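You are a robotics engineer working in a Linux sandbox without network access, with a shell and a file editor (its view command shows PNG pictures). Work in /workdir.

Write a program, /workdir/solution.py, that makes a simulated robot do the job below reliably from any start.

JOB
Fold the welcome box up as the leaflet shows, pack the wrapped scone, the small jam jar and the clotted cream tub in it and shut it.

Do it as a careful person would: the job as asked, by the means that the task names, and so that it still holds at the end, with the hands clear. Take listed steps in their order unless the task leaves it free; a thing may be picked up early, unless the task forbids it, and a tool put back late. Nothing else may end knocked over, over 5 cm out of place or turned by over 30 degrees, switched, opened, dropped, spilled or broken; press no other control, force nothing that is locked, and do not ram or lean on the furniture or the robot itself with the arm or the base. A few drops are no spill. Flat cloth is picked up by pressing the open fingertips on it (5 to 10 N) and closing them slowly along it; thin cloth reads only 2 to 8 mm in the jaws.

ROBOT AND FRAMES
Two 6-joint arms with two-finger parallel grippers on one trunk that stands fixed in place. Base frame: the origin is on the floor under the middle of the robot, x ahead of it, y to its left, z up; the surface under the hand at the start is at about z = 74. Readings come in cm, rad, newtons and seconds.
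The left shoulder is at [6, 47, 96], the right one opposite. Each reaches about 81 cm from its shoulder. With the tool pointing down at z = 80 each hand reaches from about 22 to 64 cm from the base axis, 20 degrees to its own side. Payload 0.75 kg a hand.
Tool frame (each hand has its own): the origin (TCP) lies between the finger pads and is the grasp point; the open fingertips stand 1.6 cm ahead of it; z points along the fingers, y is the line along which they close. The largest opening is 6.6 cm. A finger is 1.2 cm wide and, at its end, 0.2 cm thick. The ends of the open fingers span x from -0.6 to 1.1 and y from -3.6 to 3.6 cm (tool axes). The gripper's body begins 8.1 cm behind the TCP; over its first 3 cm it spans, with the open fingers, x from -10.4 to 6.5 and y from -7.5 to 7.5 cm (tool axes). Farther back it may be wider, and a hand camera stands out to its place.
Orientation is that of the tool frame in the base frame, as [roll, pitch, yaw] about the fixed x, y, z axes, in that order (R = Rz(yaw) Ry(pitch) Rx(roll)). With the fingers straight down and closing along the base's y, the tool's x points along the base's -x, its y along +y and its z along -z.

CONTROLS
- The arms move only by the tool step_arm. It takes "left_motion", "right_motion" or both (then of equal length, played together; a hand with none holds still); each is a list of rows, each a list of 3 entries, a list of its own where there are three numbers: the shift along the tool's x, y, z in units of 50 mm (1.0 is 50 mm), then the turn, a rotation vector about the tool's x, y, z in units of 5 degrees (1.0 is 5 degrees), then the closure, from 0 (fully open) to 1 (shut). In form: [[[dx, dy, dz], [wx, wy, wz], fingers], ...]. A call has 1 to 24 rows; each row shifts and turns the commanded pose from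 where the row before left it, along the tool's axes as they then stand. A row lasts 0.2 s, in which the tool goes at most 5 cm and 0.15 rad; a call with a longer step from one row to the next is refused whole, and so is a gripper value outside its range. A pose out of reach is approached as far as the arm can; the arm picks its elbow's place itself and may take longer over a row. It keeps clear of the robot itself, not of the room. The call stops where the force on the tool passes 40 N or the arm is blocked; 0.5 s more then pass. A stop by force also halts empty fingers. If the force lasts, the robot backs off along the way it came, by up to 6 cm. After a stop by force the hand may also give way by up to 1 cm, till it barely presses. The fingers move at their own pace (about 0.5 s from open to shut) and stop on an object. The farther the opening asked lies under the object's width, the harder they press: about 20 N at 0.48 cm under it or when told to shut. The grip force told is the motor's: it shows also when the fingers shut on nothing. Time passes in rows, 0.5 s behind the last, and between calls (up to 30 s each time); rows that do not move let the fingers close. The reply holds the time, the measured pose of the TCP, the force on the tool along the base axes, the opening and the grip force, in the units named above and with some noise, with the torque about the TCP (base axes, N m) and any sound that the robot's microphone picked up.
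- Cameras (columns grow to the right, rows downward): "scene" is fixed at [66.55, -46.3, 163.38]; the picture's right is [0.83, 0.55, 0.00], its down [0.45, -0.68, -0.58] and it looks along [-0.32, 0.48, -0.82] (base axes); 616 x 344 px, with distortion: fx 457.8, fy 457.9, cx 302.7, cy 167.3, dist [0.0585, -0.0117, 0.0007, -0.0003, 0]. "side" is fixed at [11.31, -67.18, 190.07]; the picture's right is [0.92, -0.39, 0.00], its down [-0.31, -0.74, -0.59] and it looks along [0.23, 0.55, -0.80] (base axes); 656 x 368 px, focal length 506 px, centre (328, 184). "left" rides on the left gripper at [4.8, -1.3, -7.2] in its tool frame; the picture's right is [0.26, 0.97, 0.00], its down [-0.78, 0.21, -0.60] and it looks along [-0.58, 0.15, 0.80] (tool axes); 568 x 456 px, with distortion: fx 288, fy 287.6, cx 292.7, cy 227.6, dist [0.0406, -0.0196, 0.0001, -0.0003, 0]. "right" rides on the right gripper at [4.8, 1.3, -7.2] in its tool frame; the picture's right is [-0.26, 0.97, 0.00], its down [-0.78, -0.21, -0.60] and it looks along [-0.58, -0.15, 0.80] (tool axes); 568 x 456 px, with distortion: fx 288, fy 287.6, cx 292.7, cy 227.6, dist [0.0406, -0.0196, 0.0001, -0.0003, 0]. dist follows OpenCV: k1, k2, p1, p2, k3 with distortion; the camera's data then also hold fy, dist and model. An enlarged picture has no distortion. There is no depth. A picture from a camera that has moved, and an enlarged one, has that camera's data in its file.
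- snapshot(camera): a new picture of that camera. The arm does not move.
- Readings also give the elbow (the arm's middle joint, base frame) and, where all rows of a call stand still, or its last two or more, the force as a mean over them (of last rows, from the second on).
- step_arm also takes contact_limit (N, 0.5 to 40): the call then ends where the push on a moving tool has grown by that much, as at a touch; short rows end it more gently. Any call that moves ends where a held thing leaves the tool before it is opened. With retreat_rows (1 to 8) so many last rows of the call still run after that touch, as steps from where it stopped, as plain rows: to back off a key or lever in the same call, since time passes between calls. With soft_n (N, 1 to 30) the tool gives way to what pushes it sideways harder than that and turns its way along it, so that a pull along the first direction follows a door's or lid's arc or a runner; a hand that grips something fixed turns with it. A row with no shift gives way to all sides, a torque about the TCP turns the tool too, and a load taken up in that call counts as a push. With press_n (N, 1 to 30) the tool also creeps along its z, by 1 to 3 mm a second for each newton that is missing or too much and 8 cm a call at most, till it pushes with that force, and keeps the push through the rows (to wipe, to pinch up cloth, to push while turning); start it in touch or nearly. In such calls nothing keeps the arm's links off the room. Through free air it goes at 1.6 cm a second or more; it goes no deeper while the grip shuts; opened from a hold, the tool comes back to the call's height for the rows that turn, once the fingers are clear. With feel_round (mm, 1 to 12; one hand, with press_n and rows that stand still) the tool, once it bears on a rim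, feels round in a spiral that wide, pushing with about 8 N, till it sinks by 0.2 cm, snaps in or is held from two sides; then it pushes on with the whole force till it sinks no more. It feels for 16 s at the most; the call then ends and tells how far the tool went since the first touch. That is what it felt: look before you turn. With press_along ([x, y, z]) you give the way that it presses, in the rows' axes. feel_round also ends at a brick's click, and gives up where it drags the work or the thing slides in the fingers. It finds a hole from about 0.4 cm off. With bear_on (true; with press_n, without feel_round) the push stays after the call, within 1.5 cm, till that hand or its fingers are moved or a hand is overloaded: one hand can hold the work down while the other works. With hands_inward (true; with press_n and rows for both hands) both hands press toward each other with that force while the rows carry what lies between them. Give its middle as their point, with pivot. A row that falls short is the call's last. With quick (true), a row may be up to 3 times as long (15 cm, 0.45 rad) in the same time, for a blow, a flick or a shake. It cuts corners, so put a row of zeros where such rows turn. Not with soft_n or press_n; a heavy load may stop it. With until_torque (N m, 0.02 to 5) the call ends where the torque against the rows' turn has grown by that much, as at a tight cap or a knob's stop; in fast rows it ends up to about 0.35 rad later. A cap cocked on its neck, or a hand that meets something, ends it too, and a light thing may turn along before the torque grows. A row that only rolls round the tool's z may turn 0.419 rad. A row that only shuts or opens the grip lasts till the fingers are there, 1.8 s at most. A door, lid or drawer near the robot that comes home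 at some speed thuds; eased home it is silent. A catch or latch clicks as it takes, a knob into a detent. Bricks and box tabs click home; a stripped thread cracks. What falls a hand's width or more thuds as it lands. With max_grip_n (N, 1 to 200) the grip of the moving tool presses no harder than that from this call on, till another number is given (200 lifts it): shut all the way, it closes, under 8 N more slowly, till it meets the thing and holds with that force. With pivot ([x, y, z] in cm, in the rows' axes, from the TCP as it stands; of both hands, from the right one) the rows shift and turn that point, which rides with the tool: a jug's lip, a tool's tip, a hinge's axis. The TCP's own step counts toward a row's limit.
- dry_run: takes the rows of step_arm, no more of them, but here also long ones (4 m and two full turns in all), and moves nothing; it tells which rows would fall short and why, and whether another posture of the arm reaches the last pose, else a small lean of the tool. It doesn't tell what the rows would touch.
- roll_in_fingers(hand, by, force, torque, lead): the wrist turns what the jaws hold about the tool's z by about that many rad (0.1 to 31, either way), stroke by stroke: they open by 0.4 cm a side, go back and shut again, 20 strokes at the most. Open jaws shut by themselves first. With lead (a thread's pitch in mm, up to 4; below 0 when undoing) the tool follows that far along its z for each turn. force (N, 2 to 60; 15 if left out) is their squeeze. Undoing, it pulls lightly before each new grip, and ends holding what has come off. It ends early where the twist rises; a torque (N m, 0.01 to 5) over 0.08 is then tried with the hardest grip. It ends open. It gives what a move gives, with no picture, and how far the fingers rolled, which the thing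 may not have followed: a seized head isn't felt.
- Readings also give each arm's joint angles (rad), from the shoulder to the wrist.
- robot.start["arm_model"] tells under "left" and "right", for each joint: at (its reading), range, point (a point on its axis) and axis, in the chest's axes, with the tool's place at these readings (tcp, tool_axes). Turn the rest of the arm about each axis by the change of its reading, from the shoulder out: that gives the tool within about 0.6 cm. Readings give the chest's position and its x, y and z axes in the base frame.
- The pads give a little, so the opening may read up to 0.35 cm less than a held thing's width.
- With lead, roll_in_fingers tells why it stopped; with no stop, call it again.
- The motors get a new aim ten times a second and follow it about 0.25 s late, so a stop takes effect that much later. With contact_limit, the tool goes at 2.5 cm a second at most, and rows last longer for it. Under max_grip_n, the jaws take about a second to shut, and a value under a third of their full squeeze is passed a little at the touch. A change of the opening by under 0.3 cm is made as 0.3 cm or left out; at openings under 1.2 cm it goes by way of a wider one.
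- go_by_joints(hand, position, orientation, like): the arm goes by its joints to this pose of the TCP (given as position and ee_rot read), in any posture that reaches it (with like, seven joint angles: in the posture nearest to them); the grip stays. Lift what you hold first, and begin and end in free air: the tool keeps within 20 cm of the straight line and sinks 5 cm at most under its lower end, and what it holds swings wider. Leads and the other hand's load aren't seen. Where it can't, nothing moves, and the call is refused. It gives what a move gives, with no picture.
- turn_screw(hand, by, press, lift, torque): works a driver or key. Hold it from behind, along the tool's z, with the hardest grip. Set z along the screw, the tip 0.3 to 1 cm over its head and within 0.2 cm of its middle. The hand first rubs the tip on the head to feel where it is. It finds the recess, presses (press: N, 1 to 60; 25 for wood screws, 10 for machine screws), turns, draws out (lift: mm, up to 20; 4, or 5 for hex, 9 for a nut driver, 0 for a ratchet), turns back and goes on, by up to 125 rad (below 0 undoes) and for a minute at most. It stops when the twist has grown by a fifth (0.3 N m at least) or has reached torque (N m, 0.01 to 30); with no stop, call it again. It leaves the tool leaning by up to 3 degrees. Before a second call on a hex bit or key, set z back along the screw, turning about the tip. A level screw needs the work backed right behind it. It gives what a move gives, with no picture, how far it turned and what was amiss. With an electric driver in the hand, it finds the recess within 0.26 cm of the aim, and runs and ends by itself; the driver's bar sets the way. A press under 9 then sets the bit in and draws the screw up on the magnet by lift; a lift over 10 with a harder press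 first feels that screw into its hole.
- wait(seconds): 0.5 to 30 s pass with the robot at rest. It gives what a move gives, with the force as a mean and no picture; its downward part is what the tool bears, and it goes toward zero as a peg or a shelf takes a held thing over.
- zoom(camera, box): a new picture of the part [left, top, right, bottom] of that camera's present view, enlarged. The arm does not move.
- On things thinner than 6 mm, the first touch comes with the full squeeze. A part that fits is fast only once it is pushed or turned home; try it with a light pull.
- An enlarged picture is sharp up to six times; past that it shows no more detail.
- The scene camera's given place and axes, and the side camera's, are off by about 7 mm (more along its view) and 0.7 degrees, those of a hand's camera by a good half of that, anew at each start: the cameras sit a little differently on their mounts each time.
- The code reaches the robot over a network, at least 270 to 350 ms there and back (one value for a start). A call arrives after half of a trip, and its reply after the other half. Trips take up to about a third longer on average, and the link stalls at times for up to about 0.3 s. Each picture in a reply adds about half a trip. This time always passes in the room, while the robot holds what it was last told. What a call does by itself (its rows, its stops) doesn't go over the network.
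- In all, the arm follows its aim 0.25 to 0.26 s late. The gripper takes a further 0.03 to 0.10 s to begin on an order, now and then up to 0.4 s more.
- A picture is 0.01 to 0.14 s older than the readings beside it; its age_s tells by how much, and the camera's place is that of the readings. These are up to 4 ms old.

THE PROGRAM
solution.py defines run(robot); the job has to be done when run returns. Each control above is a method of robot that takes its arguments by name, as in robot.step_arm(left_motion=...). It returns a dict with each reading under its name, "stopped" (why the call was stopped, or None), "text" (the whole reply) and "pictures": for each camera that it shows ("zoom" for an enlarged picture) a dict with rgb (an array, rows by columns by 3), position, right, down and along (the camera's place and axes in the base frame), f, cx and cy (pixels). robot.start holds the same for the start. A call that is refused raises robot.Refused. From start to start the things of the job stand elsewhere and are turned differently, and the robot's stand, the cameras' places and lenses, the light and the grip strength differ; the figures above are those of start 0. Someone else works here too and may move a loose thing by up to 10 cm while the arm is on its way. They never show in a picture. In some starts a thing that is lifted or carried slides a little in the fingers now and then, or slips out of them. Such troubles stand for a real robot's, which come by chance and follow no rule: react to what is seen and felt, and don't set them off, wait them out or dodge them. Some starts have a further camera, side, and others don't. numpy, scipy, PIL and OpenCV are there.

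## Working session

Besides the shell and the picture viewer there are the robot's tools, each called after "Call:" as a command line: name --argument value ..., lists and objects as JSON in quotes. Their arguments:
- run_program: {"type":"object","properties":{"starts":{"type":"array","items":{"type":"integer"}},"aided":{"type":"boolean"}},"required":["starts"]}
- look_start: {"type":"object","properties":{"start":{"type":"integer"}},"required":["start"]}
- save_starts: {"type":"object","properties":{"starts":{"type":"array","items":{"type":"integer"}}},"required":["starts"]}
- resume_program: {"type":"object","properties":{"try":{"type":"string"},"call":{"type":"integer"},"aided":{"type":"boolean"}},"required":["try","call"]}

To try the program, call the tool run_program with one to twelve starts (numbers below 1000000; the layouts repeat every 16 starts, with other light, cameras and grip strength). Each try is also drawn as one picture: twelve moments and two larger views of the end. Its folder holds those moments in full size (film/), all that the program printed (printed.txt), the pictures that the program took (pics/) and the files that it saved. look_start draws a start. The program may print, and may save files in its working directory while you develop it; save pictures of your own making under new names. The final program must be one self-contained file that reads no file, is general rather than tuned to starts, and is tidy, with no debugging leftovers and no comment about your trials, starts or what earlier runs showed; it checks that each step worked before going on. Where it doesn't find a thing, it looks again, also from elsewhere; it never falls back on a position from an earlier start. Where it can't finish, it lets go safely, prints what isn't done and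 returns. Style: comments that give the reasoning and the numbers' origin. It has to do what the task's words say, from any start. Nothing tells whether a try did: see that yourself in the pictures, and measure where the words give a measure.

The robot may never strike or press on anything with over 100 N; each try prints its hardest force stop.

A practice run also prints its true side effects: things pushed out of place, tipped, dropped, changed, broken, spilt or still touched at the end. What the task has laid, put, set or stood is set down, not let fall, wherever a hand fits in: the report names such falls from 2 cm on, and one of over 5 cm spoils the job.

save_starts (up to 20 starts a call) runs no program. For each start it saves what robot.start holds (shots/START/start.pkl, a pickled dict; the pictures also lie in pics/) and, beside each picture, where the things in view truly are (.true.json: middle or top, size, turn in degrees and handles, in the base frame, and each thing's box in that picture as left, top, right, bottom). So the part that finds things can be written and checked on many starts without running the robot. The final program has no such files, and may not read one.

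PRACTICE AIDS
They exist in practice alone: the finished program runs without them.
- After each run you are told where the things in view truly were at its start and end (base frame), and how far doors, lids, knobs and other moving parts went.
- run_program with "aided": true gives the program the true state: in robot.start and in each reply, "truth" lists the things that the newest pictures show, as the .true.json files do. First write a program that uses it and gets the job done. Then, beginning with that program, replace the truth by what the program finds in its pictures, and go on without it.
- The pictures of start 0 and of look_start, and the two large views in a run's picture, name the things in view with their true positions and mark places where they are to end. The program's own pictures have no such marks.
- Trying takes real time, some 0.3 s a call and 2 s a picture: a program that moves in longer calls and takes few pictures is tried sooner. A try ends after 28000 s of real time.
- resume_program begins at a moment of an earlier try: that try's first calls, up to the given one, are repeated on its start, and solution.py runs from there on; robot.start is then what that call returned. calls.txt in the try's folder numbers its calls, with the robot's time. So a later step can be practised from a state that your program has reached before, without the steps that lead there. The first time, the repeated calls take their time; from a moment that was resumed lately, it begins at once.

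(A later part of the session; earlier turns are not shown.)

```bash
cd /workdir; ls; wc -l src/*.py dev/*.py
```

```text
__pycache__
dev
pics
runs
shots
solution.py
src
start0
  103 src/p1_geom.py
  209 src/p2_arm.py
   91 src/p3_box.py
  318 src/p5_job.py
   52 dev/an_calib.py
   33 dev/an_calib2.py
   34 dev/an_fric.py
   15 dev/an_joint.py
   27 dev/an_lay.py
   24 dev/an_margin.py
   30 dev/an_out.py
   14 dev/an_outline.py
   35 dev/an_tips.py
   24 dev/an_tips2.py
   16 dev/an_top.py
   52 dev/arm0.py
   94 dev/arm1.py
   46 dev/body.py
   12 dev/build.py
   24 dev/cam.py
    5 dev/env.py
    8 dev/go.py
   44 dev/kin.py
  161 dev/lsim.py
   14 dev/mont.py
  112 dev/real.py
 1597 total
```

```bash
cd /workdir; cat src/p1_geom.py src/p2_arm.py
```

```text
import cv2
import numpy as np
from scipy import ndimage
from scipy.optimize import least_squares
from scipy.spatial.transform import Rotation

TABLE = 74.0
UP = np.array([0.0, 0.0, 1.0])


class Trouble(Exception):
    """A step did not work, and trying it again did not help."""


# ---------------------------------------------------------------- geometry

def unit(v):
    v = np.asarray(v, float)
    return v / np.linalg.norm(v)


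def cross(a, b):
    return np.array([a[1] * b[2] - a[2] * b[1], a[2] * b[0] - a[0] * b[2], a[0] * b[1] - a[1] * b[0]])


def about(axis, angle):
    """The rotation by angle (rad) about a unit axis."""
    x, y, z = axis
    c, s = np.cos(angle), np.sin(angle)
    k = 1 - c
    return np.array([[c + k * x * x, k * x * y - s * z, k * x * z + s * y],
                     [k * x * y + s * z, c + k * y * y, k * y * z - s * x],
                     [k * x * z - s * y, k * y * z + s * x, c + k * z * z]])


def from_vector(w):
    angle = np.linalg.norm(w)
    return about(np.asarray(w) / angle, angle) if angle > 1e-12 else np.eye(3)


def to_vector(R):
    return Rotation.from_matrix(R).as_rotvec()


def nearest_rotation(M):
    u, _, vt = np.linalg.svd(np.asarray(M, float))
    return u @ vt


def sind(a):
    return np.sin(np.radians(a))


def cosd(a):
    return np.cos(np.radians(a))


def tool_axes(heading, lean_x=0.0, lean_y=0.0):
    """Tool axes for fingers pointing down, with the big camera sticking out toward heading and
    the gripper's body leant toward +x and +y (all in degrees)."""
    return (about((0, 1, 0), np.radians(lean_x)) @ about((1, 0, 0), -np.radians(lean_y))
            @ about(UP, np.radians(heading)) @ np.diag([-1.0, 1.0, -1.0]))


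class Chain:
    """One arm's kinematics. The third of the seven joints told is a dummy that never turns."""

    USED = [0, 1, 3, 4, 5, 6]

    def __init__(self, model, chest):
        self.q0 = np.array(model["at"])[self.USED]
        self.limits = np.array(model["range"])[self.USED]
        self.points = np.array(model["point"])[self.USED] + chest
        self.axes = np.array([unit(model["axis"][j]) for j in self.USED])
        self.p0 = np.array(model["tcp"]) + chest
        self.R0 = nearest_rotation(np.array(model["tool_axes"]).T)

    def links(self, q):
        """The tool's place and axes, and each joint's point and axis."""
        R, t = np.eye(3), np.zeros(3)
        points, axes = np.empty((6, 3)), np.empty((6, 3))
        for j in range(6):
            points[j], axes[j] = R @ self.points[j] + t, R @ self.axes[j]
            R = R @ about(self.axes[j], q[j] - self.q0[j])
            t = points[j] - R @ self.points[j]
        return R @ self.p0 + t, R @ self.R0, points, axes

    def pose(self, q):
        return self.links(q)[:2]

    def solve(self, p, R, q):
        """Damped Newton steps from q; gives the joint angles and what is left of the error (cm)."""
        q = np.array(q, float)
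        for _ in range(60):
            at, axes_at, points, axes = self.links(q)
            # A radian counts as 20 cm, the length of the hand.
            error = np.r_[p - at, 20 * to_vector(R @ axes_at.T)]
            if np.linalg.norm(error) < 2e-3:
                break
            J = np.vstack([np.cross(axes, at - points).T, 20 * axes.T])
            step = np.linalg.solve(J.T @ J + 0.2 * np.eye(6), J.T @ error)
            q = np.clip(q + step * min(1, 0.4 / (np.abs(step).max() + 1e-9)), *self.limits.T)
        return q, np.linalg.norm(error)


# ---------------------------------------------------------------- arms

OPEN = 6.6
# The middle of the fingers' ends in the tool frame, and a fingertip's thickness.
TIP = np.array([0.3, 0.0, 1.65])
TIP_THICK = 0.18
# The joints' stiffness (N cm / rad), and the lag (rad) by which they trail their aim against friction.
STIFFNESS = np.array([15000.0, 20000.0, 35000.0, 4500.0, 12000.0, 1500.0])
FRICTION = np.array([0.0025, 0.017, 0.0077, 0.0025, 0.0033, 0.0025])


class Way:
    """A waypoint: the tool's pose, the opening (cm) and the force (N) to push with."""

    def __init__(self, p, R, width, push=(0, 0, 0), shut=False):
        self.p, self.R, self.width, self.shut = np.array(p, float), R, width, shut
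        self.push = np.array(push, float)

    def moved(self, by):
        return Way(self.p + by, self.R, self.width, shut=self.shut)

    def back(self, by):
        return self.moved(-by * self.R[:, 2])


class Arm:
    """One arm: where it is wanted, and the aim that its soft joints need to get there."""

    def __init__(self, name, start):
        self.name = name
        self.side = 1 if name == "left" else -1
        self.chain = Chain(start["arm_model"][name], np.round(start["chest position"]))
        self.zero = np.zeros(6)           # true joint angles less their readings
        self.q = self.chain.q0.copy()     # the readings wanted
        self.read = self.q.copy()
        self.width, self.closure, self.push = OPEN, 0.0, np.zeros(3)
        # At the start the robot aims straight down, and the hand hangs about 0.5 cm under that aim.
        self.aim = (self.chain.p0 + 0.5 * UP, tool_axes(0))
        self.loaded = self.q.copy()
        self.sense = np.zeros(6)          # the way each joint last went, -1 to 1
        self.trim = np.zeros(6)           # a measured correction of the aim
        self.command = self.q.copy()      # the joint angles aimed at
        self.checks = 1                   # how often the robot's own aim was checked against the readings

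    def pose(self, q=None):
        return self.chain.pose((self.read if q is None else q) + self.zero)

    def tip(self):
        p, R = self.pose()
        return p + R @ TIP

    def way(self):
        return Way(*self.pose(self.q), self.width, self.push, self.closure == 1 and self.width > 0)

    def solve(self, way, q):
        q, error = self.chain.solve(way.p, way.R, q + self.zero)
        return q - self.zero, error

    def posture(self, way):
        """Joint angles for a pose with the wrist bent the usual way, or None if out of reach."""
        to = way.p - 20 * way.R[:, 2] - self.chain.points[1]
        waist = np.arctan2(-self.side * to[1], to[0])
        for roll in (0.0, 2.0, -2.0):
            seed = np.array([waist * np.sign(self.chain.q0[0]), 0.5, 1.2, 0.0, 1.3, roll])
            q, error = self.solve(way, seed)
            if error < 0.05 and q[4] > 0:
                return q
        return None

    def row(self, q, closure, push):
        """The step_arm row that brings the joints to q while the fingertips push with that force."""
        p, R, points, axes = self.chain.links(q)
        loaded = q + np.cross(axes, p + R @ TIP - points) @ push / STIFFNESS
        self.sense = np.clip(self.sense + (loaded - self.loaded) / 0.0005, -1, 1)
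        # The motors make up for most of the arm's weight. What is left bends each joint in
        # proportion to the weight's lever (cm), which also adds to the shoulder's friction.
        hand = p - 14 * R[:, 2]
        lever = [cross(at - points[j], UP) @ axes[j]
                 for j, at in ((1, hand), (1, points[2]), (2, hand), (5, hand - 9 * R[:, 0]))]
        sag = 1e-3 * np.array([0, 0.24 * lever[0] + 0.2 * lever[1], 0.12 * lever[2], 0, 0, 0.4 * lever[3]])
        friction = FRICTION + np.array([0, 3e-4 * (abs(lever[0]) - 40), 0, 0, 0, 0])
        self.command = loaded + sag + self.sense * friction + self.trim
        p, R = self.chain.pose(self.command)
        p0, R0 = self.aim
        shift, turn = R0.T @ (p - p0), to_vector(R0.T @ R)
        shift *= min(1, 4.95 / (np.linalg.norm(shift) + 1e-9))
        turn *= min(1, 0.148 / (np.linalg.norm(turn) + 1e-9))
        self.aim = (p0 + R0 @ shift, R0 @ from_vector(turn))
        self.q, self.loaded, self.closure, self.push = q, loaded, closure, push
        return [(shift / 5).tolist(), np.degrees(turn / 5).tolist(), float(np.clip(closure, 0, 1))]

    def line(self, ways, speed=3.5):
        """Steps (q, closure, push) along straight lines through the waypoints; speed in cm a row."""
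        steps, q, last, closure = [], self.q, self.way(), self.closure
        for way in ways:
            turn = to_vector(last.R.T @ way.R)
            goal = 1.0 if way.shut else 1 - way.width / OPEN
            count = int(np.ceil(max(np.linalg.norm(way.p - last.p) / speed,
                                    np.linalg.norm(turn) / min(0.12, 0.04 + 0.05 * speed),
                                    np.linalg.norm(way.push - last.push) / 4, abs(goal - closure) / 0.35, 1e-3)))
            for f in np.arange(1, count + 1) / count:
                q, error = self.solve(Way(last.p + f * (way.p - last.p), last.R @ from_vector(f * turn), 0), q)
                if error > 0.15:
                    raise Trouble(f"the {self.name} hand cannot reach {np.round(way.p).tolist()}")
                steps.append((q, closure + f * (goal - closure), last.push + f * (way.push - last.push)))
            last, closure = way, goal
        self.width = last.width
        return steps

    def swing(self, way):
        """Steps to a waypoint with all joints turning evenly, for long moves through free air."""
        q = self.posture(way)
        if q is None:
            raise Trouble(f"the {self.name} hand cannot reach {np.round(way.p).tolist()}")
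        poses = [self.chain.pose(self.q + f * (q - self.q)) for f in np.linspace(0, 1, 9)]
        count = int(np.ceil(8 * max(max(np.linalg.norm(b[0] - a[0]) / 4.0,
                                        np.linalg.norm(to_vector(a[1].T @ b[1])) / 0.135)
                                    for a, b in zip(poses, poses[1:])) + 1e-3))
        goal = 1.0 if way.shut else 1 - way.width / OPEN
        self.width = way.width
        return [(self.q + f * (q - self.q), self.closure + f * (goal - self.closure), np.zeros(3))
                for f in np.arange(1, count + 1) / count]


class Stopped(Exception):
    """The robot ended a move early."""


class Rig:
    """Both arms."""

    def __init__(self, robot):
        self.robot, self.reply = robot, robot.start
        self.left, self.right = Arm("left", robot.start), Arm("right", robot.start)
        self.arms = (self.left, self.right)

    def took(self, reply):
        self.reply = reply
        for arm in self.arms:
            # The angles are told to 0.001 rad, 0.05 cm at the hand; the hand's place is told more finely.
            q = np.array(reply[arm.name + "_joint angles"])[Chain.USED]
            p, _, points, axes = arm.chain.links(q)
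            J = np.cross(axes, p - points).T
            arm.read = q + J.T @ np.linalg.solve(J @ J.T + 400 * np.eye(3), self.measured(arm)[0] - p)
        return reply

    def opening(self, arm):
        return self.reply[arm.name + "_width"]

    def force(self, arm):
        return np.array(self.reply[arm.name + "_wrist_force"])

    def measured(self, arm):
        """The tool's pose as the robot reads it."""
        return (np.array(self.reply[arm.name + "_position"]),
                Rotation.from_euler("xyz", self.reply[arm.name + "_ee_rot"]).as_matrix())

    def restart(self, arm):
        """After a move that ended early, the robot aims at about where the hand is."""
        arm.aim, arm.q, arm.loaded = self.measured(arm), arm.read.copy(), arm.read.copy()
        arm.push, arm.sense, arm.checks = np.zeros(3), np.zeros(6), 0

    def play(self, paths, **options):
        """Plays {arm: steps} together; the shorter path waits at its end."""
        count = max(map(len, paths.values()))
        for first in range(0, count, 24):
            rows = {arm.name + "_motion": [arm.row(*steps[min(k, len(steps) - 1)])
                                           for k in range(first, min(count, first + 24))]
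                    for arm, steps in paths.items()}
            reply = self.took(self.robot.step_arm(**rows, **options))
            short = [key for key in reply if "out of reach" in key]
            if reply["stopped"]:
                for arm in self.arms:
                    self.restart(arm)
                raise Stopped(reply["stopped"])
            if short:
                for arm in paths:
                    self.restart(arm)
                raise Stopped(f"{short[0]}: {reply[short[0]]}")

    def move(self, arm, *ways, speed=3.5, **options):
        self.play({arm: arm.line(ways, speed)}, **options)

    def swing(self, goals):
        for arm in goals:
            arm.trim[:] = 0
        self.play({arm: arm.swing(way) for arm, way in goals.items()})
        for arm in goals:
            # Rows only tell changes. In free air, the readings show what the robot aims at.
            arm.checks = min(arm.checks + 1, 4)
            (p0, R0), (p, R) = arm.aim, arm.chain.pose(arm.command + arm.read - arm.q)
            arm.aim = (p0 + (p - p0) / arm.checks, R0 @ from_vector(to_vector(R0.T @ R) / arm.checks))

    def rest(self, seconds):
        self.took(self.robot.wait(seconds=seconds))

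    def settle(self, arm, tolerance=0.15):
        """In free air: corrects the aim by what the readings show."""
        if np.linalg.norm(arm.pose(arm.q)[0] - arm.pose()[0]) > tolerance:
            arm.trim += np.clip(arm.q - arm.read, -0.02, 0.02)
            self.play({arm: [(arm.q, arm.closure, arm.push)]})

    def squeeze(self, arm, newtons):
        """Shuts the fingers on something with this force and gives their opening."""
        self.play({arm: [(arm.q, 1.0, arm.push)] * 6}, max_grip_n=newtons)
        arm.width = self.opening(arm)
        return arm.width
```

```bash
cd /workdir; cat src/p3_box.py; cat dev/real.py dev/body.py dev/build.py
```

```text
# ---------------------------------------------------------------- the box

# The box's frame stands on the table under the middle of its base: x across the box, away from
# the robot, y toward the lid. Outlines are those of the flat blank, in cm.
BOARD = 0.3
AXIS_Z = 0.14
SIDE_X, WALL_Y, EAR_Y, WING_X = 8.65, 8.17, 7.82, 8.19
TOP_Y, INNER_Y, END_Y, LID_Y, FLAP_Y = 13.47, 14.14, 19.12, 13.47, 28.8
SIDE_HEIGHT, WALL_HEIGHT, WING_WIDTH, FLAP_WIDTH = 5.13, 5.3, 4.38, 4.3


def mirrored(half):
    return half + [(-x, y) for x, y in half[::-1]]


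def make_panels():
    """name: (parent, outline, a point of the crease, the direction from the crease into the panel)"""
    panels = {
        "base": (None, mirrored([(SIDE_X, -WALL_Y), (SIDE_X, WALL_Y)]), None, None),
        "front": ("base", mirrored([(8.66, -TOP_Y), (8.66, -WALL_Y)]), (0, -WALL_Y), (0, -1)),
        "top": ("front", mirrored([(8.28, -INNER_Y), (8.28, -TOP_Y)]), (0, -TOP_Y), (0, -1)),
        "inner": ("top", mirrored([(7.95, -END_Y), (8.25, -INNER_Y)]), (0, -INNER_Y), (0, -1)),
        "back": ("base", mirrored([(8.55, WALL_Y), (8.55, LID_Y)]), (0, WALL_Y), (0, 1)),
        "lid": ("back", mirrored([(WING_X, LID_Y), (WING_X, FLAP_Y)]), (0, LID_Y), (0, 1)),
        "flap": ("lid", mirrored([(7.68, FLAP_Y), (6.5, 33.1)]), (0, FLAP_Y), (0, 1)),
    }
    wing = [(WING_X, 14.0), (8.95, 14.2), (9.86, 14.77), (10.79, 15.78), (11.69, 17.17), (12.56, 18.9),
            (12.56, 26.25), (WING_X, 27.95)]
    side = [(SIDE_X, -EAR_Y), (13.78, -EAR_Y), (13.78, EAR_Y), (SIDE_X, EAR_Y)]
    ear = [(8.9, EAR_Y), (13.59, EAR_Y), (13.59, 11.71), (12.56, 13.73), (8.9, 13.73)]
    for s, name in ((-1, "near"), (1, "far")):
        panels[name + " side"] = ("base", [(s * x, y) for x, y in side[::s]], (s * SIDE_X, 0), (s, 0))
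        panels[name + " wing"] = ("lid", [(s * x, y) for x, y in wing[::s]], (s * WING_X, 0), (s, 0))
        for e, end in ((-1, "front"), (1, "back")):
            panels[f"{name} {end} ear"] = (name + " side", [(s * x, e * y) for x, y in ear[::s * e]],
                                           (0, e * EAR_Y), (0, e))
    return panels


PANELS = make_panels()
NEAR_FAR = {-1: "near", 1: "far"}
FRONT_BACK = {-1: "front", 1: "back"}


class Box:
    """Where the box stands and how far each crease is folded (degrees)."""

    def __init__(self, x, y, yaw, folds=None):
        self.origin, self.yaw = np.array([x, y, TABLE]), yaw
        self.axes = about(UP, np.radians(yaw))
        self.folds = dict.fromkeys(PANELS, 0.0) | (folds or {})

    def but(self, **folds):
        return Box(*self.origin[:2], self.yaw, self.folds | folds)

    def point(self, at):
        return self.origin + np.asarray(at, float) @ self.axes.T

    def local(self, p):
        return (np.asarray(p, float) - self.origin) @ self.axes

    def placing(self, name):
        """(R, t) that carry the panel from the flat blank to its place in the box's frame."""
        parent, _, crease, out = PANELS[name]
        if parent is None:
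            return np.eye(3), np.zeros(3)
        R, t = self.placing(parent)
        turn, pivot = about((out[1], -out[0], 0), np.radians(self.folds[name])), np.array([*crease, AXIS_Z])
        return R @ turn, t + R @ (pivot - turn @ pivot)

    def on(self, name, flat):
        """Points given on the flat blank, in the box's frame."""
        R, t = self.placing(name)
        return np.asarray(flat, float) @ R.T + t

    def way(self, at, axes, width, finger=0, push=(0, 0, 0), shut=False):
        """A waypoint in the box's frame. At `at` is the middle of the fingertips or, with finger
        +1 or -1, the inner edge of the fingertip on that side of the tool's y."""
        R = self.axes @ axes
        p = self.point(at) - R @ (TIP + (0, finger * width / 2, 0))
        return Way(p, R, width, self.axes @ np.array(push, float), shut)

    def touch(self, at, normal, axes, width, finger=0, newtons=0.0):
        """A waypoint at which a corner of the fingertip, 1 cm wide, bears on a face."""
        return self.way(at + normal * 0.5 * abs(normal @ axes[:, 0]), axes, width, finger, -normal * newtons)

    def outside(self, name, flat):
        """A point of the face that lay on the table, and that face's normal."""
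        return self.on(name, (*flat, 0)), -self.placing(name)[0] @ UP


# ---------------------------------------------------------------- dev only
import pickle, base64
OFFSETS = {5: ([.58, .55, -.01, -1.97, -.62, -.9], [-1.13, .52, -.6, 1.6, 1.73, -4.96]),
           13: ([.47, .49, -.48, -1.7, .25, -1.92], [.14, -.42, .34, -.07, -.44, 1.75])}
NAMES = {'left side': 'near side', 'right side': 'far side', 'front wall': 'front', 'wall top': 'top', 'inner wall': 'inner',
         'back wall': 'back', 'lid': 'lid', 'lid flap': 'flap', 'left lid wing': 'near wing', 'right lid wing': 'far wing',
         'left front ear': 'near front ear', 'left back ear': 'near back ear', 'right front ear': 'far front ear', 'right back ear': 'far back ear'}
SHORT = {v: ''.join(w[0] for w in v.split()) if ' ' in v else v for v in NAMES.values()}


class Counted:
    def __init__(self, robot, n=0):
        self._r, self.n, self.start, self.Refused, self.truth, self.fresh = robot, n, robot.start, robot.Refused, {}, set()
        self.note(robot.start)

    def note(self, r):
        if 'truth' in r:
            self.fresh = set()
            for t in r['truth']:
                k = t['name'].replace('welcome box ', ''); k = NAMES.get(k, k)
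                self.truth[k] = t; self.fresh.add(k)
        if r.get('sound'): print('   SOUND', r['sound'])
        if r.get('stopped'): print('   STOP', r['stopped'])

    def __getattr__(self, name):
        f = getattr(self._r, name)
        def call(**kw):
            self.n += 1
            r = f(**kw); self.note(r); return r
        return call


def true_box(robot):
    if type(robot._r).__name__ == 'Sim': return robot._r.box()
    T = robot.truth; b = T['welcome box']; a = np.radians(b['yaw']); s = 0; w = 0
    for k, loc in (('near side', -8.65), ('far side', 8.65), ('front', -8.17j), ('back', 8.17j)):
        if k in robot.fresh: s += (complex(*T[k]['pivot'][:2]) - complex(*b['centre'][:2])) * np.conj(loc)
    if abs(s) > 200: a = (a + np.angle(s)) / 2
    return Box(*b['centre'][:2], np.degrees(a), {k: T[k]['now'] for k in SHORT if k in T})


def say(job, tag, arm=None, finger=0):
    robot = job.rig.robot; b = true_box(robot); t = ''
    if arm is not None:
        p, R = arm.pose(); F = job.rig.reply.get(arm.name + '_wrist_force', [0, 0, 0])
        t = 'tip%s F%s w%.2f' % (np.round(b.local(p + R @ (TIP + [0, finger * job.rig.opening(arm) / 2, 0])), 2).tolist(), np.round(F @ b.axes).astype(int).tolist(), job.rig.opening(arm))
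    sim = type(robot._r).__name__ == 'Sim'
    print(tag, t, 'box(%.1f %.1f %.1f %s)' % (*b.origin[:2], b.yaw, '' if sim else 't%s' % robot.truth['welcome box']['tilt']),
          ' '.join('%s%s%.0f' % (SHORT[k], '=' if sim or k in robot.fresh else '~', v) for k, v in b.folds.items() if abs(v) > 0.6))


def mark(job, tag):
    robot = job.rig.robot
    if type(robot._r).__name__ == 'Sim':
        robot._r.label = tag; return
    job.rig.robot = None
    blob = pickle.dumps((robot.n, robot.truth, to_plain(job)))
    job.rig.robot = robot
    open('state_%s.pkl' % tag, 'wb').write(blob)
    print('[%s call %d t=%.0f]' % (tag, robot.n, job.rig.reply['time_s']))


def to_plain(x, memo=None):
    memo = {} if memo is None else memo
    if type(x).__name__ in globals() and isinstance(globals()[type(x).__name__], type) and hasattr(x, '__dict__') and not isinstance(x, Rotation):
        if id(x) in memo: return ('@ref', id(x))
        memo[id(x)] = 1
        return ('@obj', id(x), type(x).__name__, to_plain(x.__dict__, memo))
    if isinstance(x, dict): return {k: to_plain(v, memo) for k, v in x.items() if k not in ('pictures', 'rgb', 'truth')}
    if isinstance(x, (list, tuple)): return type(x)(to_plain(v, memo) for v in x)
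    return x


def from_plain(x, memo=None):
    memo = {} if memo is None else memo
    if isinstance(x, tuple) and x and isinstance(x[0], str) and x[0] == '@ref': return memo[x[1]]
    if isinstance(x, tuple) and x and isinstance(x[0], str) and x[0] == '@obj':
        o = memo[x[1]] = object.__new__(globals()[x[2]]); o.__dict__.update(from_plain(x[3], memo)); return o
    if isinstance(x, dict): return {k: from_plain(v, memo) for k, v in x.items()}
    if isinstance(x, (list, tuple)): return type(x)(from_plain(v, memo) for v in x)
    return x


def begin(robot, start=5):
    if type(robot).__name__ != 'Sim': TIP[2] = 1.35
    if STATE:
        n, truth, plain = pickle.loads(base64.b64decode(STATE)); job = from_plain(plain)
        job.rig.robot = Counted(robot, n); job.rig.robot.truth = truth | job.rig.robot.truth
        return job
    job = Job(Counted(robot))
    if type(robot).__name__ != 'Sim' and start in OFFSETS:
        job.rig.left.zero, job.rig.right.zero = np.radians(OFFSETS[start])
    return job


def true_look(job, *a, **k):
    job.box = true_box(job.rig.robot)
    T = job.rig.robot.truth
    job.items = {k: np.array(T[n]['centre'][:2]) for k, n in (('scone', 'wrapped scone'), ('jar', 'small jam jar'), ('tub', 'clotted cream tub')) if n in T}
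    return job.box


def probe(job, arm, ways):
    p0, R0 = arm.aim; rows = []
    for w in ways:
        q, _ = arm.solve(w, arm.posture(w) if arm.posture(w) is not None else arm.q); p, R = arm.chain.pose(q)
        rows.append([(R0.T @ (p - p0) / 5).tolist(), np.degrees(to_vector(R0.T @ R) / 5).tolist(), 1 - w.width / OPEN]); p0, R0 = p, R
    return job.rig.robot.dry_run(**{arm.name + '_motion': rows})

Job.look = true_look
STEPS = []
def step(f): STEPS.append(f); return f
def shift(j, arm, s, goal):
    j.bring({j.other(arm): j.aside(j.other(arm))})
    j.grip_side(arm, s, 2, 15); j.carry(arm, goal); j.let_go(arm, 2.5, 4); j.look()
@step
def park(j):
    for name, to in (('jar', (54.5, -25)), ('tub', (54.5, -16))):
        if name in j.items: print(name, j.pick(j.right, name, 10)); j.put(j.right, to, bearing(j.right, to), 10, 0, 4)
    j.bring({j.right: j.aside(j.right)})
@step
def near(j):
    j.grip_ear(-1); j.carry(j.left, Box(39, 5, 0)); j.look(); j.tilt_side(-1); j.look(); j.fold_side(-1)
@step
def far(j):
    shift(j, j.left, -1, Box(35.5, 5, 0))
    j.grip_ear(1); j.tilt_side(1); j.look(); j.fold_side(1)
@step
def fears(j):
    shift(j, j.left, -1, Box(38, 5, 0)); j.fold_ears(-1)
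@step
def bears(j):
    j.fold_ears(1)
@step
def front(j):
    j.bring({j.right: j.aside(j.right)}); j.raise_front()
@step
def roll(j):
    j.roll_front()
@step
def nwing(j):
    j.fold_wing(-1)
@step
def fwing(j):
    j.fold_wing(1)
@step
def flap(j):
    j.fold_flap()
@step
def lid(j):
    j.raise_lid()
def run(robot):
    j = begin(robot); names = [f.__name__ for f in STEPS]
    for f in STEPS[names.index(getattr(j, 'at', names[0])):]:
        true_look(j); j.at = f.__name__; mark(j, j.at); f(j); say(j, 'END ' + j.at)
    j.at = 'next'; mark(j, 'next')
"""usage: build.py body.py [try_dir tag]  -> solution.py (dev)"""
import sys,glob,base64,pickle,os
os.chdir('/workdir')
def source(body,state=''):
    s=''.join(open(f).read() for f in sorted(glob.glob('src/p[1-8]*.py')))
    return s+open('dev/real.py').read()+'\nSTATE = %r\n'%state+open(body).read()
if __name__=='__main__':
    state=''
    if len(sys.argv)>2:
        d=glob.glob('runs/'+sys.argv[2]+'*')[0]; blob=open(f'{d}/state_{sys.argv[3]}.pkl','rb').read(); state=base64.b64encode(blob).decode()
        print('resume',os.path.basename(d),'call',pickle.loads(blob)[0])
    s=source(sys.argv[1],state); compile(s,'solution.py','exec'); open('solution.py','w').write(s)
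```

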